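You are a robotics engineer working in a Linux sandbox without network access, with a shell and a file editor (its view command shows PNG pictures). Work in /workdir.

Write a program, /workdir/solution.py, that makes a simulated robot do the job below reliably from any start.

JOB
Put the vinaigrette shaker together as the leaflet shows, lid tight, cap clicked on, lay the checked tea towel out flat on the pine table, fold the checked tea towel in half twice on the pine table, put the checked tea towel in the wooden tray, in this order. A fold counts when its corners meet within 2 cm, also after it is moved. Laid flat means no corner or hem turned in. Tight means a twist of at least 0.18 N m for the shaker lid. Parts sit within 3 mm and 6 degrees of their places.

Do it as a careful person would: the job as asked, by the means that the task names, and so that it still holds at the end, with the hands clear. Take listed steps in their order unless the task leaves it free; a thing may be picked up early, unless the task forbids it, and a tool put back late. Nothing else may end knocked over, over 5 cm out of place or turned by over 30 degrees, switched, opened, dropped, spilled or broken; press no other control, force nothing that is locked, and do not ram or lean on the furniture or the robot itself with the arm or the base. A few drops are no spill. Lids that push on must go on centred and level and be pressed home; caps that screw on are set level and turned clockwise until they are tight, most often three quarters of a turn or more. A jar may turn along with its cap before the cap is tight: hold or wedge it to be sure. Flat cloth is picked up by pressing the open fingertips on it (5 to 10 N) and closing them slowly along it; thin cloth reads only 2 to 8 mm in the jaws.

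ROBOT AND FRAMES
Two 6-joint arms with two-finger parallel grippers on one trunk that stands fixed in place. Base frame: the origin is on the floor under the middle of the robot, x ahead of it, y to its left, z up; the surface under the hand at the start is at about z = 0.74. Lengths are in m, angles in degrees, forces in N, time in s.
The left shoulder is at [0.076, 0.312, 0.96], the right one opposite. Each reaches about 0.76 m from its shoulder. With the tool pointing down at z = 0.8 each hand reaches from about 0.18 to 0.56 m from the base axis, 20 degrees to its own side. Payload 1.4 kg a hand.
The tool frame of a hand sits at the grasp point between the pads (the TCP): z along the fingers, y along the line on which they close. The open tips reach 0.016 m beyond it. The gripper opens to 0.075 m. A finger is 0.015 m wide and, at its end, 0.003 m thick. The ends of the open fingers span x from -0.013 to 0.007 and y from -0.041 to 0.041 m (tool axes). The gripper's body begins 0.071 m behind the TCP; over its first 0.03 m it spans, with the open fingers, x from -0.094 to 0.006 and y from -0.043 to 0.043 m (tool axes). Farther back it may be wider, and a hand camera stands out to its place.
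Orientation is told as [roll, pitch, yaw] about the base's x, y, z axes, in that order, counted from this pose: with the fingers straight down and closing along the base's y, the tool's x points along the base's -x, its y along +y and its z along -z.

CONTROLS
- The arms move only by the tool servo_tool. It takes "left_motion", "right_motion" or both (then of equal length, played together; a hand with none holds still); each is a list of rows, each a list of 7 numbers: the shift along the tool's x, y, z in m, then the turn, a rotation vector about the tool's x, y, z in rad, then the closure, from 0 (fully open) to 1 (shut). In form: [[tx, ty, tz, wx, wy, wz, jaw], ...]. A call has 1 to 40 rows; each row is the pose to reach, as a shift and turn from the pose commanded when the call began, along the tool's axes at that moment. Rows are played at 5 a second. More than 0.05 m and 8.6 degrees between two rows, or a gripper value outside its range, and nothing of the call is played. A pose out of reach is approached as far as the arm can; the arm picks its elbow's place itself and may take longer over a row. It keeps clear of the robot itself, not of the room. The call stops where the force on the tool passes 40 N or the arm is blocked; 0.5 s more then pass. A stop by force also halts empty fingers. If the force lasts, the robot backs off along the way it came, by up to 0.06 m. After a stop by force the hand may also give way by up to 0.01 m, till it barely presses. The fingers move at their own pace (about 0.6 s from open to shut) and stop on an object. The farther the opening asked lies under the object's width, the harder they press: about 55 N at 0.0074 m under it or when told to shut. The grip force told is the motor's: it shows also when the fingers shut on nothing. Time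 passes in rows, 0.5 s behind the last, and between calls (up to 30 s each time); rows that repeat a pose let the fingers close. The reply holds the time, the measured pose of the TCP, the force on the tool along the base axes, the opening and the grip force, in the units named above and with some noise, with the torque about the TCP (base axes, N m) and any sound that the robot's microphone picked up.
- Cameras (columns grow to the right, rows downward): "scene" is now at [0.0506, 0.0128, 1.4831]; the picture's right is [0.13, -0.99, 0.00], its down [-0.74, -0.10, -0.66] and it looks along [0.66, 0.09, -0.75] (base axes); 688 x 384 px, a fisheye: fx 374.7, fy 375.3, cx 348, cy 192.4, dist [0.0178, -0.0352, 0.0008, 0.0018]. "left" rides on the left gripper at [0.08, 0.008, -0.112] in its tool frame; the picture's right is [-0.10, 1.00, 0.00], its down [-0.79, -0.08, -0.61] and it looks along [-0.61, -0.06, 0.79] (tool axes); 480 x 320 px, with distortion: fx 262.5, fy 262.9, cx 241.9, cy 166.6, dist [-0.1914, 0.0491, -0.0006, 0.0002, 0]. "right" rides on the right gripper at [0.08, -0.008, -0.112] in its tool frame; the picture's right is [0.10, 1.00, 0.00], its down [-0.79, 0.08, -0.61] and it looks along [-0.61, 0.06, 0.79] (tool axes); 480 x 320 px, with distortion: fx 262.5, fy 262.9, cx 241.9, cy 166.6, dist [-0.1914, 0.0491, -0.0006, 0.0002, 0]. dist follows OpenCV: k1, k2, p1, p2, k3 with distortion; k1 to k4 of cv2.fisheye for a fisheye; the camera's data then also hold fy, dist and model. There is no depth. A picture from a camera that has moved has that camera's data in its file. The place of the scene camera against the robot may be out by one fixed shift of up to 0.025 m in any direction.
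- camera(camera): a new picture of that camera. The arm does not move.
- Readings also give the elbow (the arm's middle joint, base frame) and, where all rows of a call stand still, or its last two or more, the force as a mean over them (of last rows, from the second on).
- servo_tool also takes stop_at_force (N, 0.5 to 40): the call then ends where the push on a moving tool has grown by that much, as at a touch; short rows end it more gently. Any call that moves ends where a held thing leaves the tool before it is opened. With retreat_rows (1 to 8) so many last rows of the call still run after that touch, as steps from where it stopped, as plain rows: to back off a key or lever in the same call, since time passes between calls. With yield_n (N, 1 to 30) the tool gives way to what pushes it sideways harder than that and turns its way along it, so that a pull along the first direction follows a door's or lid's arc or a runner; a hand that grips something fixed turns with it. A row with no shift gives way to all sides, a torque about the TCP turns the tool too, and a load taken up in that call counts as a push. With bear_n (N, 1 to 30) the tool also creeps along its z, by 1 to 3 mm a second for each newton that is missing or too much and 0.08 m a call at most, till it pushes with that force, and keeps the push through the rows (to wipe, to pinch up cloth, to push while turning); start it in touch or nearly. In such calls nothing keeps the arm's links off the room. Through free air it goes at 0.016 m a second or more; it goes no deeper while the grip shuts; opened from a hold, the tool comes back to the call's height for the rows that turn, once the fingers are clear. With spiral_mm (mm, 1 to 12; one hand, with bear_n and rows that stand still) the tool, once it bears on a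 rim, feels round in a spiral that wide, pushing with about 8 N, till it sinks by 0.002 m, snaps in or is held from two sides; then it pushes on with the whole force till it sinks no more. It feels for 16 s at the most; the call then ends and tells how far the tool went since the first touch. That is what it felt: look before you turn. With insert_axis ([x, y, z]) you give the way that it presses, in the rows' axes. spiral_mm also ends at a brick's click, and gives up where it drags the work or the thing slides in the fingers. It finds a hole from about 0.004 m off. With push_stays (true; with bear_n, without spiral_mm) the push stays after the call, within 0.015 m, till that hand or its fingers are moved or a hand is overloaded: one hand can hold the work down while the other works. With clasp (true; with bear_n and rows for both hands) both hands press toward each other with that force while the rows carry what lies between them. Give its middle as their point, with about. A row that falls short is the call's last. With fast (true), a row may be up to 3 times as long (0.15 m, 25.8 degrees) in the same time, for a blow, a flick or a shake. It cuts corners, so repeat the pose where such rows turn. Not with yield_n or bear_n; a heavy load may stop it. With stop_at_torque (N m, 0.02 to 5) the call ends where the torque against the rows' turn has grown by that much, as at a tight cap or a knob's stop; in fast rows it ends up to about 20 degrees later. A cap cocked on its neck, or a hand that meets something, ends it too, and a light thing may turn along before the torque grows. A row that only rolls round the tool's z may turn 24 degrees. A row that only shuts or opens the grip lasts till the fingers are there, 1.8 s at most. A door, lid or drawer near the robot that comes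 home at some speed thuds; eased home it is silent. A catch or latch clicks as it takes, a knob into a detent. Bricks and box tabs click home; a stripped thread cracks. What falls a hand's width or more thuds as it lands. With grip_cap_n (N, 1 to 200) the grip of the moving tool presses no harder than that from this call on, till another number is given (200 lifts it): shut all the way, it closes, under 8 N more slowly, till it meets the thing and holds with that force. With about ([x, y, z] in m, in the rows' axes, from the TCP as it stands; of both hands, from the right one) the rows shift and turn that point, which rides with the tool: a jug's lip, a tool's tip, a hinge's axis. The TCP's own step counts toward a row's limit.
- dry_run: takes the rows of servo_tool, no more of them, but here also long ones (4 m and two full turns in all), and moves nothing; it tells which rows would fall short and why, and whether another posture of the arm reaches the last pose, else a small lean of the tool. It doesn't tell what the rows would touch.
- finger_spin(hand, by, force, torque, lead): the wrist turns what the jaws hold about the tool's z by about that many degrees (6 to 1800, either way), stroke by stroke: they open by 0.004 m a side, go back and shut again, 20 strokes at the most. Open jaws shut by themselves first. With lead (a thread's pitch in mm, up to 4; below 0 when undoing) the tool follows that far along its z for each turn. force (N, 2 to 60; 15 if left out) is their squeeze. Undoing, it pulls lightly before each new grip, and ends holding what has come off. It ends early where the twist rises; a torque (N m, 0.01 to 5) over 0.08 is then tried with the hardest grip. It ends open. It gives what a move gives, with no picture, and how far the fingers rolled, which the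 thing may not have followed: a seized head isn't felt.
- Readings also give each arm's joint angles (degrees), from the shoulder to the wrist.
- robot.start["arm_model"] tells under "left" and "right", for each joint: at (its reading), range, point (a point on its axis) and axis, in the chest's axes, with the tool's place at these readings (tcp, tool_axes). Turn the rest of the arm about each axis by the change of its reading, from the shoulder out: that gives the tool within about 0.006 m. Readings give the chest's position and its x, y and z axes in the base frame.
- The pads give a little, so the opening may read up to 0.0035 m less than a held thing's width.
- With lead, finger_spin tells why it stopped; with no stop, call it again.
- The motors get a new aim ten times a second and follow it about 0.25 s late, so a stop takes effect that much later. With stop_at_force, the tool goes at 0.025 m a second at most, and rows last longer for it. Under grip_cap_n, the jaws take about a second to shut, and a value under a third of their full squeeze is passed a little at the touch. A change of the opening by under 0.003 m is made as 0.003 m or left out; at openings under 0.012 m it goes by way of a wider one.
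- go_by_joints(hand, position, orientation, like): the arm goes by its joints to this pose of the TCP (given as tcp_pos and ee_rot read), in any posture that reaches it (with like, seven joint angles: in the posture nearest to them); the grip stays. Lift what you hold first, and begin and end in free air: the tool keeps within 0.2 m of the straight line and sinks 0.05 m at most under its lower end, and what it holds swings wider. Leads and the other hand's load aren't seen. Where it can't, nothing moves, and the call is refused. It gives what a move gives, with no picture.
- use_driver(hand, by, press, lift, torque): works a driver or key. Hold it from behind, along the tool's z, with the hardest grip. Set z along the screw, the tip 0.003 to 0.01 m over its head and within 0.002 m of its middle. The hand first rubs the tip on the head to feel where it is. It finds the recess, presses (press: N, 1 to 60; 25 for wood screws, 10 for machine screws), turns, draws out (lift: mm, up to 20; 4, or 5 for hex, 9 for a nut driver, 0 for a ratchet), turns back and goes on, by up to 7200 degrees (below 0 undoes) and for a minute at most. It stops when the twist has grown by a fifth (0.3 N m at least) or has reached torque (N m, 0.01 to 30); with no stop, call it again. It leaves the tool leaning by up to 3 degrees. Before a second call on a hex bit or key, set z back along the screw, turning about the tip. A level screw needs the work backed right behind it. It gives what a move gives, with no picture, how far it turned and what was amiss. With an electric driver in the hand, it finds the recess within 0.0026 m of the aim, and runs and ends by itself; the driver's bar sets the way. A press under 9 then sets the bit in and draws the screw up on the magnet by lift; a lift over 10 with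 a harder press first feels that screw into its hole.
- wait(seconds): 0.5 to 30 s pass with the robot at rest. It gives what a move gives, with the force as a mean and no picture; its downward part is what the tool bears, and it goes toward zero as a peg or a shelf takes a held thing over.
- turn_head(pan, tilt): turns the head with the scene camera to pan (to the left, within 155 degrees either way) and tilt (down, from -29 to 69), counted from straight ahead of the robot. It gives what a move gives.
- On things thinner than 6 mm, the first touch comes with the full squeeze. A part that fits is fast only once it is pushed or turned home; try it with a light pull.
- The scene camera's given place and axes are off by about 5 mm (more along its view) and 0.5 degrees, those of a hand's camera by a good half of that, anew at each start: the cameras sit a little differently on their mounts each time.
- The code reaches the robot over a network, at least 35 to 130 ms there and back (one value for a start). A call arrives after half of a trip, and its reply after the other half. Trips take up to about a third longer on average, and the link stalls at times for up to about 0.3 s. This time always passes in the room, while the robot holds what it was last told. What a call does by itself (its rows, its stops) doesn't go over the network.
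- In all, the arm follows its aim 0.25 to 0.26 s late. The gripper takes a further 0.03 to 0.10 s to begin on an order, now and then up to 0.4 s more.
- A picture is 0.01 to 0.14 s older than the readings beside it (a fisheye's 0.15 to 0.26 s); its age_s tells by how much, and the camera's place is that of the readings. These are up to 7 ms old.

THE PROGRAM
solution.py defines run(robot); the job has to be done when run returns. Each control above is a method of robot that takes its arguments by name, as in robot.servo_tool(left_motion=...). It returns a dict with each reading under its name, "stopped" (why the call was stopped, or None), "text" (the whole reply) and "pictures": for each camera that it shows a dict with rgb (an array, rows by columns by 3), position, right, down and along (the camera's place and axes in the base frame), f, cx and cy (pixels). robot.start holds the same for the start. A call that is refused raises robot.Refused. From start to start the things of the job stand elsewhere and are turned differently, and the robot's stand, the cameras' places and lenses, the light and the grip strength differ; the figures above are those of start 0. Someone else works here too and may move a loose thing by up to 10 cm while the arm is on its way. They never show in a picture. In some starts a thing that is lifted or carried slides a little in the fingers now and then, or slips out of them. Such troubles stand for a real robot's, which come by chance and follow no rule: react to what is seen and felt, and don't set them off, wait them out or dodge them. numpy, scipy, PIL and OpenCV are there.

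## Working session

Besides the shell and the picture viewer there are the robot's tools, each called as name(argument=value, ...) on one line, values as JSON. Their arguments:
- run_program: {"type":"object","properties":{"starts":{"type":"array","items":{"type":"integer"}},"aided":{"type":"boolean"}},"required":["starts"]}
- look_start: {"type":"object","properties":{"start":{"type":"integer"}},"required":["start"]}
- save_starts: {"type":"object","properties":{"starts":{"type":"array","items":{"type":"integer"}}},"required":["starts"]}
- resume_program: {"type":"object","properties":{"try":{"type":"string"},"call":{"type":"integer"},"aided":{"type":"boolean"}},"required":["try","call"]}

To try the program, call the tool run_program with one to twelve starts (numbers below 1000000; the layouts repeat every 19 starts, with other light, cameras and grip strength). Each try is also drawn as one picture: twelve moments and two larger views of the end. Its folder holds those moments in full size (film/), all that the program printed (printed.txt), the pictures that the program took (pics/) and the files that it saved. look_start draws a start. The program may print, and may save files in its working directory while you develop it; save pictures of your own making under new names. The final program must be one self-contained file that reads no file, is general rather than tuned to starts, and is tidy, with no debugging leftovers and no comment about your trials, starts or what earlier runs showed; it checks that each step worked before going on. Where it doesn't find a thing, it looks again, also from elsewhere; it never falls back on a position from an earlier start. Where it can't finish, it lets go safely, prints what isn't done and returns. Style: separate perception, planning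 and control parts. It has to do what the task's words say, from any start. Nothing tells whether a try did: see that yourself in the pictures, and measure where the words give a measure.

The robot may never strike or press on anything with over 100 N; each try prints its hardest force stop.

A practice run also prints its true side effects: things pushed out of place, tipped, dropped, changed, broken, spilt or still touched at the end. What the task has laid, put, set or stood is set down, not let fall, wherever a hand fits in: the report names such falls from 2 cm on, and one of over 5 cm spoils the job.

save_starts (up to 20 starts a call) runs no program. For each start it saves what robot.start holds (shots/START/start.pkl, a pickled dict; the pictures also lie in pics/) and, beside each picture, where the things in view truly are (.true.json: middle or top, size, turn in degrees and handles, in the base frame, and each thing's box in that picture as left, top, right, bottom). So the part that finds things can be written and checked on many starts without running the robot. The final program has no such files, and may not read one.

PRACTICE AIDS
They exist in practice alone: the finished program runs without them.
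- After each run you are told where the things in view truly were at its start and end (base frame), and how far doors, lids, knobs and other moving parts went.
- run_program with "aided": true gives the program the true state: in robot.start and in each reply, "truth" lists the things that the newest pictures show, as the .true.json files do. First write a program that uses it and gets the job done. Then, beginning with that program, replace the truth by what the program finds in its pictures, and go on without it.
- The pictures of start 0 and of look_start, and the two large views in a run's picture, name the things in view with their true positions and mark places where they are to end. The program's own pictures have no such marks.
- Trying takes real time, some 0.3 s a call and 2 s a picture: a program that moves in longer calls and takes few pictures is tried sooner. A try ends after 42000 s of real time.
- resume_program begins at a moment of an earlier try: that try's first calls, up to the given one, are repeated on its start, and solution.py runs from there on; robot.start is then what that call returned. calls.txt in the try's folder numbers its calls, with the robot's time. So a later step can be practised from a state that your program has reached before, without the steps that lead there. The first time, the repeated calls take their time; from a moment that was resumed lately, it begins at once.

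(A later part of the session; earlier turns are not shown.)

View /workdir/view/a.png

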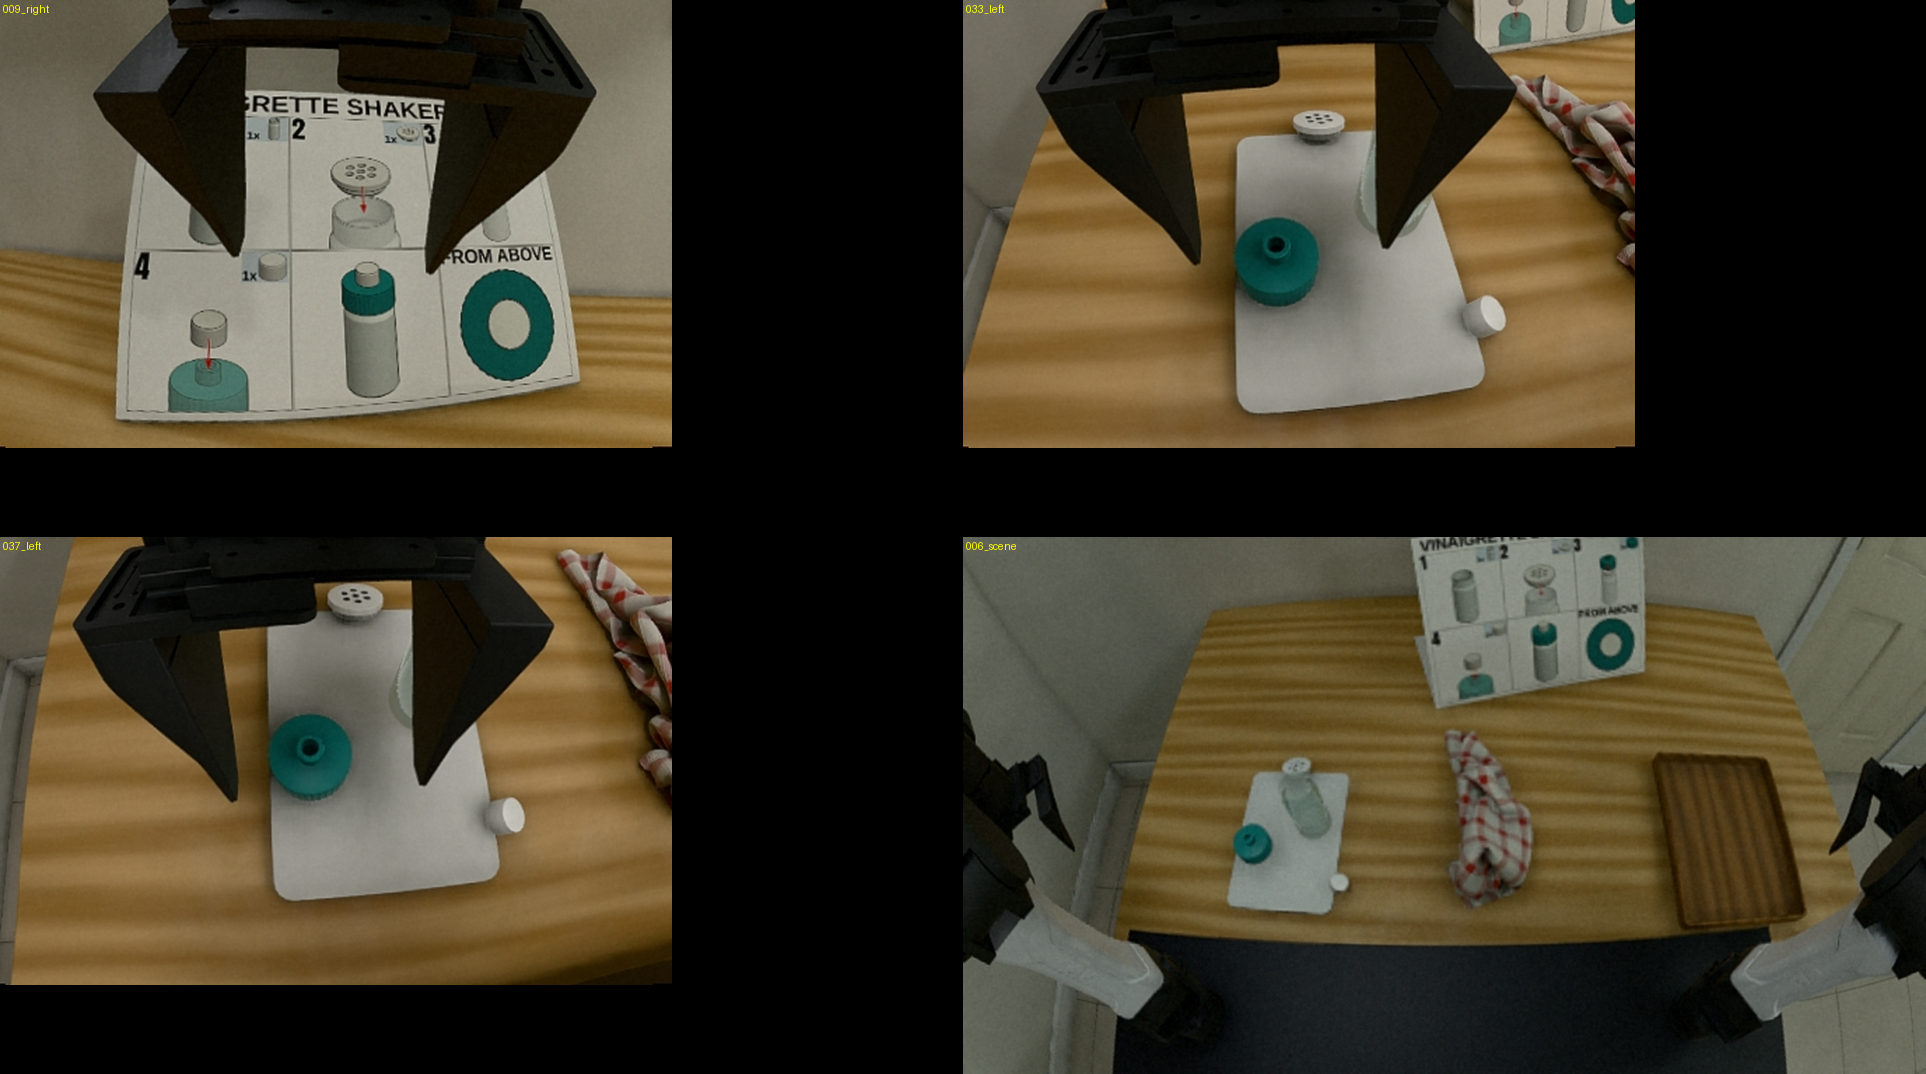

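```bash
cd /workdir; P=runs/004_start0/pics; python3 dev/mont.py $P/006_right.png $P/008_right.png $P/013_right.png $P/018_right.png $P/026_right.png $P/025_scene.png -c 3 -s 1.0 -r
```

```text
(no output)
```

View /workdir/view/a.png

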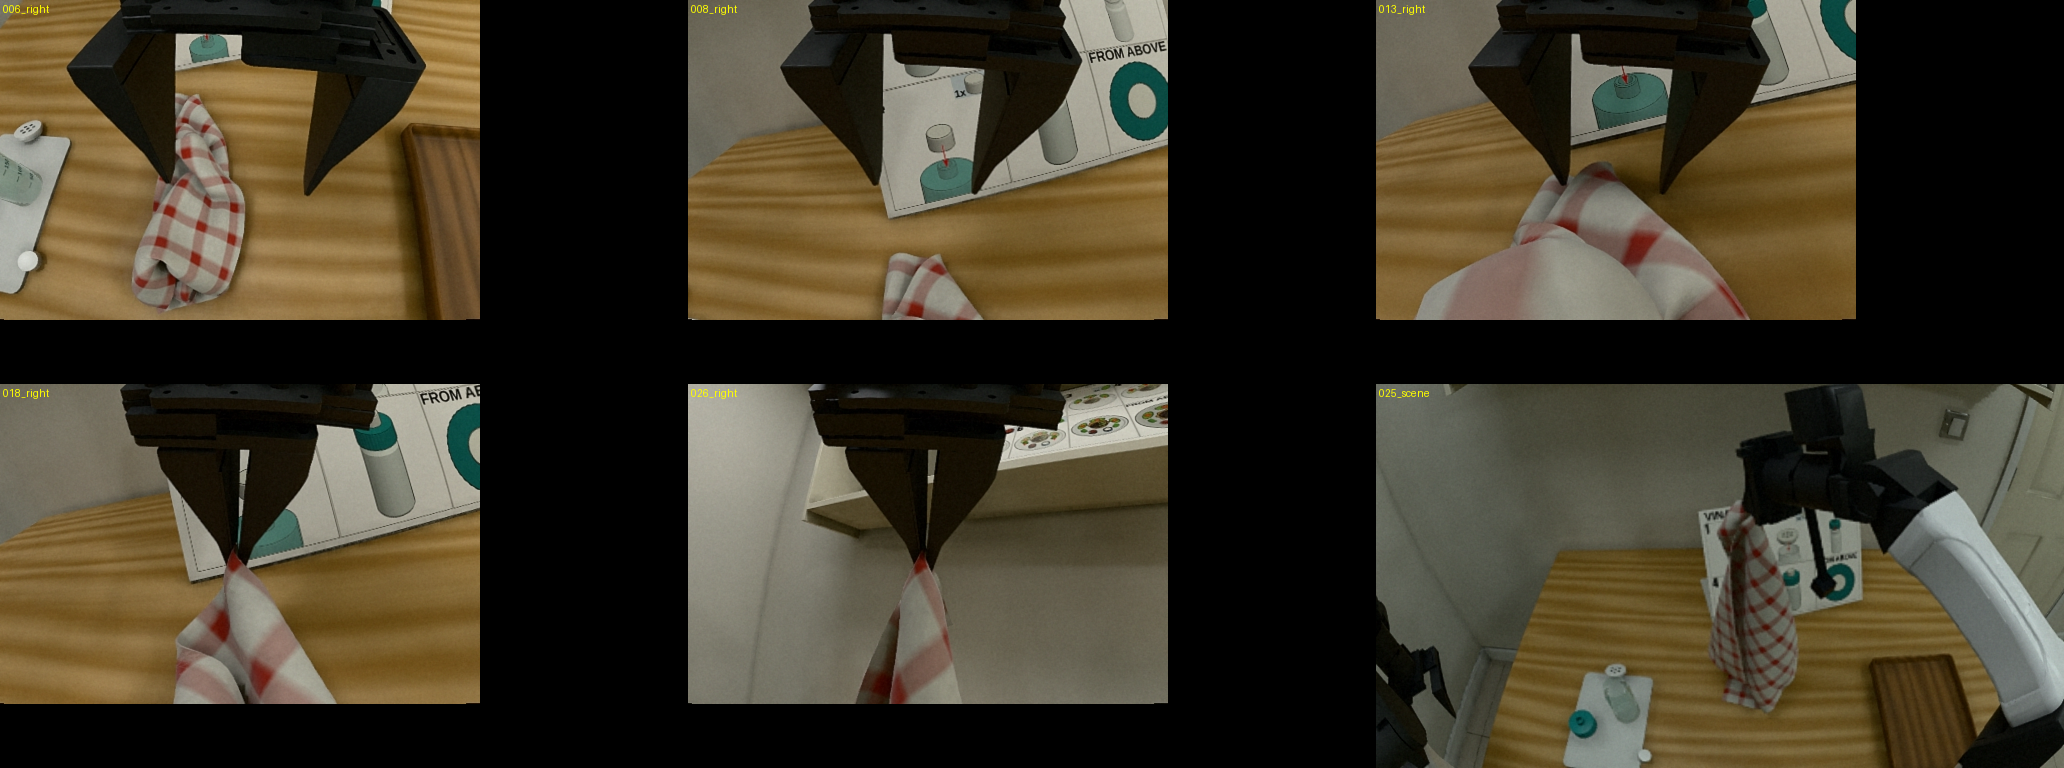

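```bash
cd /workdir; cat > dev/t2.py <<'EOF'
import sys; sys.path.insert(0,'dev')
from kin import *
np.set_printoptions(precision=4,suppress=True,linewidth=200)
for i in (0,1,5,9,15,16):
    st=pickle.load(open(f'shots/{i}/start.pkl','rb'))
    for h in ('left','right'):
        K=Kin(st,h); p,R,pts,axs=K.fk(np.radians([0,0,90,0,90,0]),True)
        print(i,h,st['chest position'],p,pts[[1,2,3,4]].ravel())
        if i==0: print(axs.round(2).tolist(),R.round(2).tolist())
EOF
python3 dev/t2.py
```

```text
0 left [0.0, 0.0001, 0.96] [0.5651 0.3003 1.24  ] [0.0799 0.3001 0.96   0.0799 0.3001 1.224  0.3249 0.3002 1.2839 0.3988 0.3002 1.3235]
[[0.0, 0.0, -1.0], [-0.0, 1.0, 0.0], [-0.0, 1.0, 0.0], [-0.0, 1.0, -0.0], [0.0, 0.0, 1.0], [-1.0, -0.0, -0.0]] [[0.0, -0.0, 1.0], [-0.0, 1.0, 0.0], [-1.0, -0.0, 0.0]]
0 right [0.0, 0.0001, 0.96] [ 0.5654 -0.2996  1.24  ] [ 0.0801 -0.2999  0.96    0.0801 -0.2998  1.224   0.3251 -0.2998  1.284   0.3991 -0.2998  1.3236]
[[0.0, 0.0, 1.0], [-0.0, 1.0, 0.0], [-0.0, 1.0, 0.0], [-0.0, 1.0, 0.0], [-0.0, -0.0, -1.0], [1.0, 0.0, -0.0]] [[-0.0, -0.0, 1.0], [-0.0, 1.0, 0.0], [-1.0, -0.0, -0.0]]
1 left [-0.0002, -0.0, 0.9601] [0.565  0.3002 1.2401] [0.0797 0.3001 0.9601 0.0797 0.3    1.2241 0.3247 0.3001 1.2841 0.3987 0.3002 1.3235]
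1 right [-0.0002, -0.0, 0.9601] [ 0.5652 -0.2998  1.2401] [ 0.0799 -0.3     0.9601  0.08   -0.2999  1.2241  0.3249 -0.2998  1.2841  0.3989 -0.2998  1.3237]
5 left [0.0001, 0.0, 0.96] [0.5654 0.3    1.24  ] [0.0801 0.3    0.96   0.0801 0.2999 1.224  0.3251 0.3    1.284  0.3992 0.3    1.3235]
5 right [0.0001, 0.0, 0.96] [ 0.5653 -0.3001  1.24  ] [ 0.0801 -0.3     0.96    0.0801 -0.3     1.224   0.325  -0.3     1.284   0.399  -0.3     1.3236]
9 left [0.0001, -0.0001, 0.9601] [0.5653 0.3001 1.2402] [0.08   0.2999 0.9601 0.08   0.2999 1.2241 0.325  0.2999 1.2842 0.399  0.3    1.3237]
9 right [0.0001, -0.0001, 0.9601] [ 0.5655 -0.2998  1.2401] [ 0.0802 -0.3001  0.9601  0.0802 -0.3001  1.2241  0.3252 -0.2999  1.2841  0.3991 -0.3     1.3236]
15 left [-0.0001, 0.0, 0.9602] [0.565  0.3003 1.2403] [0.0797 0.3    0.9602 0.0798 0.3    1.2242 0.3248 0.3001 1.2842 0.3988 0.3002 1.3237]
15 right [-0.0001, 0.0, 0.9602] [ 0.5653 -0.2998  1.2401] [ 0.08   -0.3     0.9602  0.08   -0.3     1.2242  0.3251 -0.2999  1.2842  0.399  -0.2998  1.3236]
16 left [0.0001, -0.0, 0.9601] [0.5654 0.3    1.2401] [0.0801 0.2999 0.9601 0.08   0.3    1.2241 0.3251 0.3    1.2841 0.3991 0.3    1.3236]
16 right [0.0001, -0.0, 0.9601] [ 0.5654 -0.3     1.24  ] [ 0.0801 -0.3     0.9601  0.0801 -0.2999  1.2241  0.3251 -0.3     1.284   0.3991 -0.3     1.3235]
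```

```bash
cd /workdir; cat > dev/base2.py <<'EOF'
import numpy as np, pickle, time, cv2, math
from scipy.spatial.transform import Rotation as Rot
np.set_printoptions(precision=3,suppress=True,linewidth=200)
R0=np.diag([-1.,1,-1])
BASE={'left':np.array([0.06,0.3]),'right':np.array([0.06,-0.3])}
SIDE={'left':1,'right':-1}
V=lambda *a: np.array(a,float)
def rpy2R(rpy): return Rot.from_euler('xyz',rpy,degrees=True).as_matrix()@R0
def rv(v): return cv2.Rodrigues(np.asarray(v,float))[0]
def lg(R): return Rot.from_matrix(R).as_rotvec()
def tool(yaw,lean=0,toward=None):
    a=np.radians(yaw if toward is None else toward)
    return rv(np.radians(lean)*np.array([np.sin(a),-np.cos(a),0]))@rv([0,0,np.radians(yaw)])@R0
def az(h,p): return np.degrees(np.arctan2(p[1]-BASE[h][1],p[0]-BASE[h][0]))
MF=np.array([[0.,0,1],[0,1,0],[-1,0,0]])
LO=np.array([-148,-88,2,-88,-88,-118.]); HI=np.array([148,118,175,88,88,118.])
def ik(h,p,R):
    w=p-R@[0.044,0,0.1663]-[*BASE[h],0.96]
    a=math.atan2(w[1],w[0]); L=rv([0,0,-a])@R
    yaw=math.asin(np.clip(L[1,2],-1,1)); phi=math.atan2(-L[2,2],L[0,2])
    X=(rv([0,phi,0])@rv([0,0,yaw])).T@L@MF.T; roll=math.atan2(X[2,1],X[1,1])
    u=math.hypot(w[0],w[1])-0.02-0.074*math.cos(phi); v=w[2]+0.074*math.sin(phi)
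    l1,l2=0.264,math.hypot(0.245,0.06); c=(u*u+v*v-l1*l1-l2*l2)/(2*l1*l2)
    if abs(c)>1: return None
    e=math.acos(c); q2=math.atan2(u,v)-math.atan2(l2*math.sin(e),l1+l2*c); q3=e+math.atan2(0.06,0.245)
    return np.degrees([a,q2,q3,phi-q2-q3+math.pi/2,yaw,roll])
def margin(h,p,R):
    q=ik(h,np.asarray(p,float),R)
    return -99 if q is None else min((q-LO).min(),(HI-q).min(),q[2]-35)
def fk(h,q,full=False):
    q=np.radians(q); R=np.eye(3); p=V(*BASE[h],0.96); P=[];A=[]
    for ax,an,off in (((0,0,1),q[0],(0.02,0,0)),((0,1,0),q[1],(0,0,0.264)),((0,1,0),q[2]-np.pi/2,(0.245,0,0.06)),((0,1,0),q[3],(0.074,0,0)),((0,0,1),q[4],(0,0,0)),((1,0,0),q[5],(0.1663,0,-0.044))):
        P.append(p); A.append(R@ax); R=R@rv(V(*ax)*an); p=p+R@off
    return (p,R@MF,np.array(P),np.array(A)) if full else (p,R@MF)
def joints(r,h):
    q=np.array(r[h+'_joint angles'])[[0,1,3,4,5,6]]; s=SIDE[h]
    return V(-s*q[0],q[1],q[2],q[3],s*(q[4]-90),-s*q[5])
def leanfor(h,p,yaw,toward=None,least=0,m=7):
    for l in np.arange(least,100,1.):
        if margin(h,p,tool(yaw,l,toward))>m: return l
    raise Exception(f'unreachable {h} {p} {yaw}')
def auto(h,p,yaw=None,least=0,radial=True):
    a=az(h,p); yaw=a if yaw is None else yaw; t=a if radial else None
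    return tool(yaw,leanfor(h,p,yaw,t,least),t)
class Bot:
    def __init__(s,robot):
        s.robot=robot; s.r=robot.start; s.log=[]; s.t0=time.time()
        s.jaw={h:(float(np.clip(1-s.r[h+'_opening']/0.075,0,1)) if s.r[h+'_grip_force']<2 else 1) for h in BASE}
        s.cmd={h:s.pose(h) for h in s.jaw}; s.T={}; s.note(s.r); s.verbose=True
    def call(s,name,**a):
        r=getattr(s.robot,name)(**a); s.note(r)
        s.log.append((name,a,{k:v for k,v in r.items() if k!='pictures'},dict(s.cmd),r.get('pictures')))
        if 'time' in r: s.r=r
        extra=[l for l in r['text'].split('\n') if l.split(':')[0] not in KNOWN]
        if extra and name!='camera': print('   ',extra)
        return r
    def save(s): pickle.dump(s.log,open('log.pkl','wb')); print('real',round(time.time()-s.t0))
    def note(s,r):
        for t in r.get('truth') or []: s.T[t['name']]=t
    def pose(s,h): return np.array(s.r[h+'_tcp_pos']),rpy2R(s.r[h+'_ee_rot'])
    def cam(s,c): return s.call('camera',camera=c)['pictures'][c]
    def wait(s,t): return s.call('wait',seconds=t)
    def head(s,pan,tilt): s.call('turn_head',pan=pan,tilt=tilt)
    def play(s,paths,**kw):
        n=len(next(iter(paths.values())))
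        for h,P in paths.items():
            m=min(margin(h,p,R) for p,R,j in P)
            if m<0: print('!! margin',h,m)
        for i in range(0,n,40):
            a={}
            for h,P in paths.items():
                p0,Rc=s.cmd[h]
                a[h+'_motion']=[[float(x) for x in [*(Rc.T@(p-p0)),*lg(Rc.T@R),j]] for p,R,j in P[i:i+40]]
                s.cmd[h]=P[i:i+40][-1][:2]
            s.call('servo_tool',**a,**kw)
            for h,P in paths.items():
                p,R,j=P[i:i+40][-1]; s.jaw[h]=j
                if s.r['stopped'] or 'bear_n' in kw or 'yield_n' in kw: s.cmd[h]=s.pose(h)
                pm,Rm=s.pose(h)
                if s.verbose: print(len(s.log),h[0],p,'e',((pm-p)*1000).round().astype(int),np.degrees(lg(Rm@R.T)).round(1),'F',s.r[h+'_force'],'o',s.r[h+'_opening'],s.r['stopped'] or '')
            if s.r['stopped']: break
        return s.r
    def go(s,step=0.04,hold=0,n=1,opts={},**goal):
        G={h:(np.array(g[0],float),g[1] if g[1] is not None else s.cmd[h][1],g[2] if len(g)>2 else s.jaw[h]) for h,g in goal.items()}
        for h,(p,R,j) in G.items():
            p0,Rc=s.cmd[h]
            n=int(max(n,np.ceil(np.linalg.norm(p-p0)/step),np.ceil(np.linalg.norm(lg(Rc.T@R))/0.13)))
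        P={}
        for h,(p,R,j) in G.items():
            p0,Rc=s.cmd[h]; w=lg(Rc.T@R)
            P[h]=[(p0+(p-p0)*k/n,Rc@rv(w*k/n),s.jaw[h]+(j-s.jaw[h])*k/n) for k in range(1,n+1)]
            P[h]+=[P[h][-1]]*hold
        return s.play(P,**opts)
    def move(s,h,p,R=None,jaw=None,step=0.04,hold=0,n=1,**kw):
        return s.go(step=step,hold=hold,n=n,opts=kw,**{h:(p,R,s.jaw[h] if jaw is None else jaw)})
    def rel(s,h,d,**kw): return s.move(h,s.cmd[h][0]+d,**kw)
    def park(s,*hs):
        s.go(**{h:([0.2,0.5*SIDE[h],1.0],tool(40*SIDE[h],10),0) for h in hs or BASE})
    def corners(s):
        t=s.T['checked tea towel']; print('towel',t['own_corners'],t['lies_open'],t['top_z']); return np.array(t['own_corners'])
KNOWN={h+x for h in BASE for x in ['_tcp_pos','_ee_rot','_force','_torque','_opening','_grip_force','_joint angles','_elbow','_mean force'," joints allow a turn about the tool's z of"]}|{'time','chest position','chest axes','head pan, tilt'}
EOF
python3 - <<'EOF'
exec(open('/workdir/dev/base2.py').read())
st=pickle.load(open('/workdir/shots/0/start.pkl','rb'))
for h in BASE:
    p,R=V(*st[h+'_tcp_pos']),rpy2R(st[h+'_ee_rot']); print(ik(h,p,R),joints(st,h),fk(h,joints(st,h))[0]-p)
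EOF
cat dev/base2.py - > solution.py <<'EOF'
def run(robot):
    b=Bot(robot); b.park(); b.head(0,62); b.wait(0.5); b.cam('scene')
    rng=np.random.default_rng(0); b.verbose=False
    for k in range(26):
        while True:
            p=V(rng.uniform(0.24,0.42),rng.uniform(0.12,0.42),rng.uniform(0.89,1.0)); 
            t=V(0.355,0.25,0.747); R=tool(rng.uniform(-50,50),rng.uniform(-20,15))
            c=p+R@[0.08,0,-0.112]; d=R.T@(t-c); d/=np.linalg.norm(d)
            p0,Rc=b.cmd['left']
            if margin('left',p,R)>5 and abs(d[1])<0.15 and -0.45<d[0]<-0.15 and all(margin('left',p0+(p-p0)*u,Rc@rv(lg(Rc.T@R)*u))>1 for u in np.linspace(0,1,8)): break
        b.move('left',p,R,hold=k%2*4); b.wait(0.5); b.wait(1.5); b.cam('left')
    b.save()
EOF
```

```text
[35.842  5.596 92.823 81.785  0.754 35.043] [35.8  5.6 92.8 81.8  0.7 35.1] [ 0. -0.  0.]
[28.734 11.693 84.853 83.241 -0.452 27.934] [28.7 11.7 84.9 83.3 -0.5 28. ] [-0. -0. -0.]
```

run_program(starts=[3,17], aided=true)

```text
start 3: the program ran to its end; ended at 147 s after 108 calls; force stops 0; side effects: none; picture: runs/005_start3/film.png
truly, at the start (base frame, m): vinaigrette shaker middle [0.383, 0.075, 0.8], turned 28.0 degrees; strainer insert middle [0.372, 0.317, 0.754], turned -95.0 degrees; shaker lid middle [0.294, 0.274, 0.766], turned 91.0 degrees; spout cap middle [0.286, 0.131, 0.748], turned -99.0 degrees; checked tea towel middle [0.397, -0.12, 0.766], its own corners [[0.423, -0.182, 0.741], [0.279, -0.088, 0.741], [0.319, -0.183, 0.746], [0.595, -0.111, 0.741]], 15% lying open; pine table top [0.535, -0.1, 0.74], turned -90.0 degrees; linen tray top [0.35, -0.468, 0.745], turned -90.0 degrees; prep board middle [0.355, 0.25, 0.743], turned -90.0 degrees; wooden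 tray middle [0.35, -0.468, 0.755], turned -90.0 degrees
truly, at the end (base frame, m): vinaigrette shaker middle [0.383, 0.075, 0.8], turned 28.0 degrees; strainer insert middle [0.372, 0.317, 0.754], turned -95.0 degrees; shaker lid middle [0.294, 0.274, 0.766], turned 91.0 degrees; spout cap middle [0.286, 0.131, 0.748], turned -99.0 degrees; checked tea towel middle [0.397, -0.12, 0.766], its own corners [[0.423, -0.182, 0.741], [0.279, -0.088, 0.741], [0.319, -0.183, 0.746], [0.595, -0.111, 0.741]], 15% lying open; pine table top [0.535, -0.1, 0.74], turned -90.0 degrees; linen tray top [0.35, -0.468, 0.745], turned -90.0 degrees; prep board middle [0.355, 0.25, 0.743], turned -90.0 degrees; wooden tray middle [0.35, -0.468, 0.755], turned -90.0 degrees
1 l [0.2 0.5 1. ] e [-6 -6 -3] [-0.4  1.7  1.2] F [-1.0, -1.0, -0.7] o 0.0751 
1 r [ 0.2 -0.5  1. ] e [-6  7 -2] [ 0.4  1.7 -1.2] F [-0.1, 1.9, -0.8] o 0.0751 
real 105

start 17: the program ran to its end; ended at 147 s after 108 calls; force stops 0; side effects: none; picture: runs/005_start17/film.png
truly, at the start (base frame, m): vinaigrette shaker middle [0.412, 0.078, 0.767], turned -9.0 degrees; strainer insert middle [0.419, 0.279, 0.754], turned 81.0 degrees; shaker lid middle [0.32, 0.309, 0.766], turned -132.0 degrees; spout cap middle [0.344, 0.199, 0.755], turned 171.0 degrees; checked tea towel middle [0.355, -0.07, 0.765], its own corners [[0.375, -0.129, 0.741], [0.243, -0.02, 0.741], [0.276, -0.127, 0.746], [0.555, -0.071, 0.741]], 18% lying open; pine table top [0.535, -0.1, 0.74], turned -90.0 degrees; linen tray top [0.349, -0.45, 0.745], turned -76.0 degrees; prep board middle [0.355, 0.25, 0.743], turned -90.0 degrees; wooden tray middle [0.349, -0.45, 0.755], turned -76.0 degrees
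truly, at the end (base frame, m): vinaigrette shaker middle [0.412, 0.078, 0.767], turned -9.0 degrees; strainer insert middle [0.419, 0.279, 0.754], turned 81.0 degrees; shaker lid middle [0.32, 0.309, 0.766], turned -132.0 degrees; spout cap middle [0.344, 0.199, 0.755], turned 171.0 degrees; checked tea towel middle [0.355, -0.07, 0.765], its own corners [[0.375, -0.129, 0.741], [0.243, -0.02, 0.741], [0.276, -0.127, 0.746], [0.555, -0.071, 0.741]], 18% lying open; pine table top [0.535, -0.1, 0.74], turned -90.0 degrees; linen tray top [0.349, -0.45, 0.745], turned -76.0 degrees; prep board middle [0.355, 0.25, 0.743], turned -90.0 degrees; wooden tray middle [0.349, -0.45, 0.755], turned -76.0 degrees
1 l [0.2 0.5 1. ] e [-6 -7 -1] [-0.5  1.4  1.2] F [-0.4, -1.4, -1.1] o 0.075 
1 r [ 0.2 -0.5  1. ] e [-5  8 -2] [ 0.8  1.4 -1.2] F [-0.8, 1.7, -1.8] o 0.075 
real 104
```

```bash
cd /workdir; ls -l --time-style=full-iso runs/005_start*/{solution.py,log.pkl,film.png} | cut -c30-; cat > dev/t3.py <<'EOF'
import sys; sys.path.insert(0,'dev')
exec(open('dev/base2.py').read())
from cam import *
for run in ('005_start3','005_start17'):
    L=pickle.load(open(f'runs/{run}/log.pkl','rb'))
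    D=[];TT=[]
    for i,(n,a,r,cmd,pics) in enumerate(L[4:]):
        if 'time' not in r: continue
        h='left'; q=ik(h,V(*r[h+'_tcp_pos']),rpy2R(r[h+'_ee_rot'])); qc=ik(h,*cmd[h])
        p,R,P,A=fk(h,q,True); J=np.r_[np.cross(A,p-P).T,A.T]
        F=r.get(h+'_mean force',r[h+'_force'])
        tau=-J.T@np.r_[F,r[h+'_torque']]
        if i<12: print(n[:4],(qc-q).round(2),tau.round(2),((p-cmd[h][0])*1000).round(1))
        if n=='wait' and a['seconds']>1: D.append(qc-q); TT.append(tau)
    D=np.array(D);TT=np.array(TT)
    print('mean',D.mean(0),'std',D.std(0))
    for j in range(6):
        k=np.polyfit(np.radians(D[:,j]),TT[:,j],1); print(j,k,np.std(TT[:,j]-np.polyval(k,np.radians(D[:,j]))).round(3),TT[:,j].std().round(3))
EOF
python3 dev/t3.py
```

```text
9809 1970-01-01 00:00:00.000000000 +0000 runs/005_start17/film.png
3049 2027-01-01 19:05:09.930862462 +0000 runs/005_start17/log.pkl
6578 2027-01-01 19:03:25.168549584 +0000 runs/005_start17/solution.py
6281 1970-01-01 00:00:00.000000000 +0000 runs/005_start3/film.png
2691 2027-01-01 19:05:10.226862474 +0000 runs/005_start3/log.pkl
6578 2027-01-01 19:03:25.065457140 +0000 runs/005_start3/solution.py
serv [-0.2   1.   -1.43 -0.   -0.61 -1.36] [ 0.08 -0.3  -0.9  -0.63 -0.09 -0.1 ] [-6.5  4.6 -0.2]
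wait [-0.16  0.93 -1.11 -0.01 -0.59 -0.61] [ 0.05 -0.25 -0.88 -0.63 -0.04 -0.11] [-4.8  3.6  0.5]
wait [-0.12  0.97 -1.13  0.05 -0.64 -0.57] [-0.   -0.2  -0.84 -0.59 -0.12 -0.11] [-4.6  3.5  0.6]
serv [ 0.65 -0.88  0.71  0.53 -0.92 -0.42] [ 0.03  0.16  0.5   0.36 -0.03  0.02] [ 4.8  0.3 -2. ]
wait [ 0.65 -0.88  0.71  0.53 -0.92 -0.42] [0.02 0.05 0.46 0.35 0.03 0.05] [ 4.8  0.3 -2. ]
wait [ 0.63 -0.85  0.69  0.53 -0.92 -0.44] [0.06 0.12 0.58 0.46 0.02 0.01] [ 4.7  0.4 -2. ]
serv [-0.52  1.16 -1.16 -0.67  1.13  1.87] [ 0.02 -0.3  -1.   -0.66  0.05  0.01] [-8.   0.1  2.7]
wait [-0.52  1.08 -1.09 -0.58  0.98  0.69] [-0.08 -0.23 -0.88 -0.63 -0.02  0.  ] [-7.   1.2  2.4]
wait [-0.48  1.02 -1.01 -0.6   0.98  0.63] [-0.13 -0.24 -0.95 -0.67 -0.05  0.01] [-6.8  1.   2.4]
mean [ 0.114 -0.052 -0.156  0.158 -0.059 -0.004] std [0.443 0.875 0.848 0.618 0.798 0.754]
0 [14.445 -0.025] 0.062 0.128
1 [-10.028  -0.059] 0.161 0.222
2 [48.086  0.02 ] 0.231 0.748
3 [-8.796 -0.037] 0.483 0.492
4 [ 0.136 -0.006] 0.089 0.089
5 [ 2.581 -0.011] 0.059 0.068
serv [-0.25  0.67 -1.04 -0.32 -0.69 -1.2 ] [ 0.   -0.5  -1.12 -0.69 -0.13 -0.09] [-6.   4.9 -0.3]
wait [-0.23  0.69 -1.   -0.25 -0.62 -0.58] [-0.03 -0.37 -0.96 -0.64 -0.1  -0.1 ] [-5.3  4.1 -0.1]
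wait [-0.22  0.63 -0.89 -0.29 -0.62 -0.57] [ 0.01 -0.42 -1.01 -0.61 -0.08 -0.11] [-5.  4.  0.]
serv [ 0.53 -1.02  0.19  1.25 -0.7  -0.44] [0.08 0.07 0.48 0.33 0.06 0.  ] [ 5.7  0.2 -4.9]
wait [ 0.53 -1.02  0.16  1.27 -0.7  -0.44] [0.04 0.11 0.53 0.41 0.08 0.05] [ 5.7  0.2 -5. ]
wait [ 0.53 -0.97  0.12  1.28 -0.7  -0.44] [0.05 0.09 0.45 0.3  0.02 0.01] [ 5.5  0.2 -5. ]
serv [-0.28  1.13 -1.26 -0.55  0.85  2.02] [-0.2  -0.15 -0.96 -0.8  -0.07  0.02] [-8.1 -0.4  2.1]
wait [-0.2   0.85 -0.93 -0.62  0.61  0.9 ] [-0.17 -0.32 -1.08 -0.75 -0.05  0.01] [-6.7  0.4  1.9]
wait [-0.18  0.89 -0.95 -0.54  0.61  0.92] [-0.09 -0.3  -1.05 -0.73 -0.03 -0.02] [-6.5  0.2  1.9]
mean [ 0.073  0.037 -0.243  0.176 -0.02  -0.05 ] std [0.385 0.844 0.999 0.672 0.712 0.739]
0 [14.01   0.004] 0.071 0.118
1 [-11.547  -0.053] 0.187 0.253
2 [40.665  0.026] 0.297 0.769
3 [-7.767 -0.06 ] 0.481 0.49
4 [1.313 0.005] 0.096 0.098
5 [ 2.158 -0.011] 0.06 0.067
```

```bash
cd /workdir; cat > dev/t4.py <<'EOF'
import sys; sys.path.insert(0,'dev')
exec(open('dev/base2.py').read())
from cam import *
from scipy.optimize import least_squares
from scipy.ndimage import map_coordinates, distance_transform_edt
import mont
def fitboard(c,ctr=(0.355,0.25)):
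    im=cv2.GaussianBlur(c.rgb.astype(np.float32),(0,0),0.8)
    s=im[...,2]/(im[...,0]+4)
    white=(s>0.7)&(s<1.15)&(im[...,0]>70); wood=(s<0.55)&(im[...,0]>60)
    n,l,st,_=cv2.connectedComponentsWithStats(white.astype(np.uint8)); white=l==1+np.argmax(st[1:,4])
    thr=(np.median(im[white][:,2])+np.median(im[wood][:,2]))/2
    e=white&(cv2.erode(white.astype(np.uint8),np.ones((3,3)))==0)&(cv2.dilate(wood.astype(np.uint8),np.ones((5,5)))>0)&(cv2.dilate((im.max(2)<45).astype(np.uint8),np.ones((9,9)))==0)
    uv=np.argwhere(e)[:,::-1].astype(float)
    gx,gy=cv2.Sobel(s,5,1,0),cv2.Sobel(s,5,0,1); g=np.stack([gx[e],gy[e]],1); g/=np.linalg.norm(g,axis=1)[:,None]+1e-9
    t=np.arange(-4,4.1,0.25); pr=map_coordinates(s,[uv[:,1,None]+g[:,1,None]*t,uv[:,0,None]+g[:,0,None]*t],order=1,mode='nearest')
    d=np.maximum(np.diff(pr,axis=1),0)**2; off=(d*(t[1:]-.125)).sum(1)/(d.sum(1)+1e-12); uv+=g*off[:,None]
    rl=c.rays_local(uv)
    def res(x):
        R=rv(x[3:])@c.R; p=c.pos+x[:3]; d=rl@R.T; out=[]
        for z in (0.7405,0.7465):
            P=p+d*((z-p[2])/d[:,2])[:,None]; q=np.abs(P[:,:2]-ctr)-[0.12-0.012,0.085-0.012]
            out.append(np.linalg.norm(np.maximum(q,0),axis=1)+np.minimum(q.max(1),0)-0.012)
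        return np.r_[np.minimum(*out)*1000,x[:3]*20,x[3:]*2]
    x=np.zeros(6)
    for f in (10,2,0.5): x=least_squares(res,x,loss='cauchy',f_scale=f).x
    r=res(x)[:-6]
    return c.pos+x[:3],rv(x[3:])@c.R,np.median(abs(r)),(abs(r)<1).sum()
if __name__=='__main__':
  for run in ('005_start3','005_start17'):
    L=pickle.load(open(f'runs/{run}/log.pkl','rb')); D=[]
    for i,(n,a,r,cmd,pics) in enumerate(L):
        if 'time' in r: last=r
        if n=='camera' and a['camera']=='left':
            c=Cam(pics['left']); p,R=V(*last['left_tcp_pos']),rpy2R(last['left_ee_rot'])
            pc,Rc,med,nn=fitboard(c)
            dR=Rc@c.R.T; pt=pc+dR@(p-c.pos)
            q=ik('left',p,R); qt=ik('left',pt,dR@R)
            if qt is None: continue
            if run.endswith('3') or i<40: print(q.round(),'dp',((pt-p)*1000).round(),'dr',np.degrees(lg(dR)).round(1),'dq',(qt-q).round(1),round(med,2),nn)
            D.append((q,qt-q,pt-p,lg(dR),med,nn,ik('left',*cmd['left'])-q))
    pickle.dump(D,open(f'dev/err_{run}.pkl','wb'))
EOF
python3 dev/t4.py
```

```text
[ -7.  19. 100.  63.  -0. -29.] dp [2. 3. 4.] dr [2.4 2.1 1. ] dq [-0.3  2.2 -3.5  3.7  2.  -1.4] 0.09 454
[  2.   5. 100.  81.  -4. -41.] dp [ -10.  -51. -363.] dr [ 0.5 -0.6 -0.6] dq [-10.8  51.6  27.3 -80.2  -0.3 -10.2] 0.0 108
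[-16.  20.  88.  79.  -1.  -1.] dp [2. 5. 5.] dr [2.5 1.6 0.9] dq [ 0.1  2.2 -3.4  3.4  1.8 -1.1] 0.11 449
[ -1.  22.  86.  77.  -2. -28.] dp [  -1. -163. -294.] dr [-40.8   0.4  -1.1] dq [-10.1  44.6  15.8 -67.4 -41.   -7.5] 0.01 160
[-12.   7.  95.  75.  -2.  32.] dp [-2.  4.  3.] dr [2.8 2.  1.3] dq [-0.5  1.8 -2.2  2.9  2.4 -1.7] 0.11 502
[-7. 13. 90. 81.  2. 29.] dp [1. 0. 5.] dr [2.2 1.7 0.6] dq [-0.8  2.1 -3.   3.   1.8 -1.5] 0.11 608
[ -7.  -1. 113.  65.   5. -54.] dp [1. 3. 2.] dr [2.1 2.4 1.2] dq [-0.4  2.5 -2.9  3.1  1.8 -1.5] 0.1 532
[-14.   2. 102.  77.  -1. -53.] dp [3. 6. 2.] dr [2.6 1.8 1.2] dq [ 0.2  2.4 -2.9  2.9  2.1 -1.1] 0.11 586
[-13.  -2. 104.  77.  -0. -19.] dp [ 19. -92. -42.] dr [-51.8  -9.4  -2.8] dq [  8.   -1.7  27.2 -43.2 -50.5   2. ] 0.08 117
[ -7. -14. 123.  60.  -7.  33.] dp [-2.  3.  1.] dr [2.2 2.4 1.2] dq [-0.8  2.  -1.8  2.3  2.2 -1.7] 0.11 555
[ -2.  23.  95.  69.  -4. -18.] dp [ 2. -2.  4.] dr [2.5 2.2 0.4] dq [-1.2  2.4 -3.9  3.8  2.1 -2. ] 0.09 415
[ 0.  6. 96. 72. -6. 43.] dp [-1.  1.  2.] dr [1.7 2.8 0.9] dq [-0.7  2.4 -2.9  3.2  1.8 -1.5] 0.12 504
[-11.   6.  94.  81.  -2. -38.] dp [  -1.  -16. -372.] dr [ 0.5 -0.8 -0.8] dq [ -3.5  49.   29.7 -79.5   0.6  -2.7] 0.0 168
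[-14.  -1. 108.  74.  -1.  -9.] dp [  38. -132. -128.] dr [-50.4   2.2   0.1] dq [  1.3  23.2  20.6 -56.4 -49.3  -4.3] 0.05 118
[-11.   6.  95.  74.  -1.  30.] dp [-1.  1.  3.] dr [2.7 1.8 1. ] dq [-1.   1.9 -2.5  2.9  2.3 -1.9] 0.11 506
[ -9.   7. 111.  60.   1. -33.] dp [0. 1. 3.] dr [2.3 2.2 0.8] dq [-0.8  2.2 -3.   3.4  2.  -1.5] 0.11 486
[-1.  7. 99. 73. -0. 37.] dp [0. 1. 4.] dr [1.9 2.3 0.8] dq [-0.7  2.3 -3.   3.1  1.9 -1.5] 0.11 581
[-10.   7. 108.  60.  -1.  17.] dp [-1.  3.  4.] dr [2.6 2.1 1.2] dq [-0.4  2.  -2.8  3.3  2.2 -1.5] 0.11 535
[ -4.   3. 109.  65.  -0.  12.] dp [ 0. -0.  3.] dr [2.1 2.2 0.8] dq [-1.   2.3 -2.7  2.9  2.  -1.8] 0.1 521
[ -1.  15.  98.  66.  -0. -12.] dp [ 1. -1.  3.] dr [1.9 2.3 0.7] dq [-0.9  2.2 -3.3  3.4  1.8 -1.7] 0.11 354
[-16.   5. 106.  67.  -0. -27.] dp [2. 5. 2.] dr [2.5 1.8 1.1] dq [ 0.   2.2 -2.7  2.9  1.9 -1.1] 0.15 401
[ -3.  -3. 104.  71.  -0.   4.] dp [  21. -193. -279.] dr [-32.8  -1.2  -0.8] dq [-18.7  43.2  29.  -87.1 -26.4 -25.9] 0.01 95
[-24.   3.  97.  74.  12. -63.] dp [  16.   10. -311.] dr [-1.  -1.3 -2. ] dq [  3.2  37.3  33.8 -73.7  -1.1   5.2] 0.02 170
[  4.  22.  92.  70.  -0. -19.] dp [ -48. -197. -234.] dr [-39.7   4.2   0.4] dq [-16.5  33.3  25.5 -64.1 -40.5 -16.7] 0.03 126
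[-14.  -7. 118.  63.  -1.  15.] dp [-1.  4.  2.] dr [2.8 1.9 1.4] dq [-0.4  2.  -2.   2.6  2.4 -1.7] 0.14 583
[-23. -10. 116.  65.   5. -29.] dp [  71. -104. -233.] dr [-44.5  -3.8  -2. ] dq [  7.6  50.3  22.1 -92.9 -41.4  -4.7] 0.01 175
[ -7.  19. 100.  63.  -0. -29.] dp [1. 1. 0.] dr [ 1.4 -1.6  1.2] dq [-0.5 -1.2  1.2 -1.3  1.6 -1.7] 0.11 446
[  2.   5. 100.  80.  -4. -41.] dp [ 2.  1. -2.] dr [ 1.6 -1.6  0.7] dq [-0.7 -1.   0.9 -1.6  1.5 -1.5] 0.1 536
[-16.  20.  88.  79.  -1.  -1.] dp [ 1. -1. -1.] dr [ 1.2 -1.8  1.2] dq [-0.7 -1.1  1.2 -1.5  1.4 -2. ] 0.16 419
[ -1.  22.  86.  77.  -2. -28.] dp [ 1. -2.  0.] dr [ 1.8 -1.4  0.8] dq [-1.  -1.2  1.1 -1.3  1.7 -1.9] 0.12 429
[-12.   7.  94.  75.  -3.  32.] dp [-3. -2.  1.] dr [ 1.8 -1.8  1.6] dq [-1.5 -1.6  1.7 -1.5  2.4 -2.9] 0.12 504
[-7. 13. 91. 81.  2. 30.] dp [ 1. -3.  1.] dr [ 1.5 -1.8  0.7] dq [-1.3 -1.1  1.  -1.4  1.6 -2.2] 0.11 609
[ -7.  -1. 113.  64.   5. -54.] dp [2. 0. 1.] dr [ 1.  -1.5  1.3] dq [-0.6 -0.9  0.6 -0.9  1.3 -1.8] 0.1 504
[-14.   2. 102.  77.  -1. -53.] dp [ 3.  1. -1.] dr [ 1.2 -1.8  1.4] dq [-0.5 -1.   0.7 -1.3  1.6 -1.8] 0.12 584
[-13.  -2. 104.  77.  -0. -19.] dp [  56. -138. -312.] dr [-40.9  -1.3   1.5] dq [ -3.   56.1  20.4 -92.4 -38.2 -10.6] 0.01 116
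```

```bash
cd /workdir; cat dev/base2.py - > solution.py <<'EOF'
def run(robot):
    b=Bot(robot); b.park()
    for h,p in (('right',V(0.3,-0.27,0.756)),('right',V(0.52,-0.27,0.756)),('left',V(0.27,0.02,0.756))):
        R=auto(h,p+[0,0,0.05])
        b.move(h,p+[0,0,0.2],auto(h,p+[0,0,0.2]),jaw=0.6); b.move(h,p+[0,0,0.05],R)
        for dz in (0.01,0,-0.01,-0.02,-0.03,-0.04,-0.02,0.0,0.02):
            b.move(h,p+[0,0,dz],R,hold=3)
        b.move(h,p,R,hold=3)
        c=b.cmd[h]
        b.move(h,p,R,hold=8,bear_n=7); b.cmd[h]=c
        b.wait(1); print(b.pose(h)[0],b.r[h+'_force'])
        b.move(h,p+[0,0,0.1],R,hold=3)
        b.move(h,p+[0,0,0.07],R,hold=3)
        b.call('go_by_joints',hand=h,position=(p+[0,0,0.15]).tolist(),orientation=Rot.from_matrix(auto(h,p+[0,0,0.15])@R0.T).as_euler('xyz',degrees=True).tolist())
        b.cmd[h]=(p+[0,0,0.15],auto(h,p+[0,0,0.15])); print('gbj',(b.pose(h)[0]-b.cmd[h][0])*1000,b.r['time'])
        b.move(h,p+[0,0,0.2],auto(h,p+[0,0,0.2]),hold=3)
    b.save()
EOF
```

```text
(no output)
```

run_program(starts=[3], aided=true)

```text
start 3: the program ran to its end; ended at 85 s after 55 calls; force stops 0; side effects: none; picture: runs/006_start3/film.png
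truly, at the start (base frame, m): vinaigrette shaker middle [0.383, 0.075, 0.8], turned 28.0 degrees; strainer insert middle [0.372, 0.317, 0.754], turned -95.0 degrees; shaker lid middle [0.294, 0.274, 0.766], turned 91.0 degrees; spout cap middle [0.286, 0.131, 0.748], turned -99.0 degrees; checked tea towel middle [0.397, -0.12, 0.766], its own corners [[0.423, -0.182, 0.741], [0.279, -0.088, 0.741], [0.319, -0.183, 0.746], [0.595, -0.111, 0.741]], 15% lying open; pine table top [0.535, -0.1, 0.74], turned -90.0 degrees; linen tray top [0.35, -0.468, 0.745], turned -90.0 degrees; prep board middle [0.355, 0.25, 0.743], turned -90.0 degrees; wooden tray middle [0.35, -0.468, 0.755], turned -90.0 degrees
truly, at the end (base frame, m): vinaigrette shaker middle [0.383, 0.075, 0.8], turned 28.0 degrees; strainer insert middle [0.372, 0.317, 0.754], turned -95.0 degrees; shaker lid middle [0.294, 0.274, 0.766], turned 91.0 degrees; spout cap middle [0.286, 0.131, 0.748], turned -99.0 degrees; checked tea towel middle [0.397, -0.12, 0.766], its own corners [[0.423, -0.182, 0.741], [0.279, -0.088, 0.741], [0.319, -0.183, 0.746], [0.595, -0.111, 0.741]], 15% lying open; pine table top [0.535, -0.1, 0.74], turned -90.0 degrees; prep board middle [0.355, 0.25, 0.743], turned -90.0 degrees; shaker leaflet middle [0.734, -0.072, 0.873], turned -84.0 degrees; wooden tray middle [0.35, -0.468, 0.755], turned -90.0 degrees
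15] [ 0.  -1.7  0.7] F [0.9, 0.6, 0.9] o 0.0299 
25 r [ 0.52  -0.27   0.736] e [ 6  4 19] [ 0.  -1.9  0.7] F [0.1, 0.5, 6.0] o 0.0299 
26 r [ 0.52  -0.27   0.726] e [ 6  4 29] [ 0.  -1.9  0.7] F [-2.4, 0.8, 7.5] o 0.0299 
27 r [ 0.52  -0.27   0.716] e [ 6  3 39] [ 0.  -1.9  0.6] F [-5.2, 0.5, 11.1] o 0.0299 
28 r [ 0.52  -0.27   0.736] e [ 6  4 20] [ 0.  -1.9  0.6] F [-2.2, 0.9, 6.2] o 0.0299 
29 r [ 0.52  -0.27   0.756] e [2 3 1] [-0.  -1.1  0.6] F [-1.2, -0.2, 1.1] o 0.0299 
30 r [ 0.52  -0.27   0.776] e [ -7   2 -13] [-0.2  1.5  0.6] F [-1.4, 0.1, -1.3] o 0.0299 
31 r [ 0.52  -0.27   0.756] e [-1  3  5] [-0.1 -0.   0.6] F [0.0, -0.6, -0.4] o 0.0299 
32 r [ 0.52  -0.27   0.756] e [4 3 0] [-0.  -1.2  0.6] F [-0.4, 0.1, 6.0] o 0.0299 
[ 0.524 -0.267  0.756] [-2.1, 0.9, 7.7]
34 r [ 0.52  -0.27   0.856] e [ -4   2 -37] [-0.2  1.3  0.6] F [-0.1, 0.2, -0.9] o 0.0299 
35 r [ 0.52  -0.27   0.826] e [  0   3 -20] [-0.1 -0.3  0.6] F [1.2, 0.4, -0.2] o 0.0299 
gbj [ 5.1  2.5 -8.1] 55.3
37 r [ 0.52  -0.27   0.956] e [ -2   2 -14] [-0.2  1.6  0.6] F [-1.9, -0.1, -1.6] o 0.0299 
38 l [0.27  0.02  0.956] e [ 3 -1 -1] [-0.8 -1.5  1.7] F [-1.3, 1.2, -1.1] o 0.0303 
39 l [0.27  0.02  0.806] e [-1  4  8] [1.2 0.  0.8] F [-0.6, 0.2, 0.0] o 0.0303 
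40 l [0.27  0.02  0.766] e [ 4 -2  8] [-0.1 -1.   0.7] F [0.3, -1.4, 0.7] o 0.0303 
41 l [0.27  0.02  0.756] e [ 4 -3  9] [-0.4 -1.2  0.7] F [0.1, 0.0, 1.6] o 0.0303 
42 l [0.27  0.02  0.746] e [ 4 -3 11] [-0.3 -1.1  0.7] F [0.6, -0.5, 6.2] o 0.0303 
43 l [0.27  0.02  0.736] e [ 4 -3 20] [-0.3 -1.1  0.6] F [-0.5, 0.6, 8.7] o 0.0303 
44 l [0.27  0.02  0.726] e [ 4 -3 29] [-0.4 -1.   0.5] F [-1.2, 2.2, 15.7] o 0.0303 
45 l [0.27  0.02  0.716] e [ 4 -3 39] [-0.  -0.8  0.3] F [-1.3, 2.4, 20.9] o 0.0299 
46 l [0.27  0.02  0.736] e [ 5 -3 20] [-0.  -0.8  0.3] F [0.9, 0.7, 11.8] o 0.0303 
47 l [0.27  0.02  0.756] e [ 5 -3  2] [-0.  -0.8  0.2] F [0.7, -2.4, 3.4] o 0.0303 
48 l [0.27  0.02  0.776] e [  1   2 -11] [1.1 0.1 0.3] F [1.4, -1.2, -0.4] o 0.0303 
49 l [0.27  0.02  0.756] e [ 4 -3  6] [-0.1 -0.8  0.3] F [-0.2, -0.4, 0.9] o 0.0303 
50 l [0.27  0.02  0.756] e [ 5 -4  1] [-0.5 -1.1  0.3] F [-0.6, 0.6, 9.4] o 0.0303 
[0.275 0.016 0.757] [-1.5, 0.8, 9.3]
52 l [0.27  0.02  0.856] e [  0   3 -25] [1.1 0.1 0.2] F [-0.2, 0.4, -1.0] o 0.0303 
53 l [0.27  0.02  0.826] e [ 5 -3 -9] [-0.5 -1.   0.3] F [0.4, 0.1, 1.2] o 0.0303 
gbj [ 8.  -6.9 -7.4] 83.4
55 l [0.27  0.02  0.956] e [  1   4 -12] [1.8 0.7 0.2] F [0.1, 0.1, -1.8] o 0.0303 
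real 55
```

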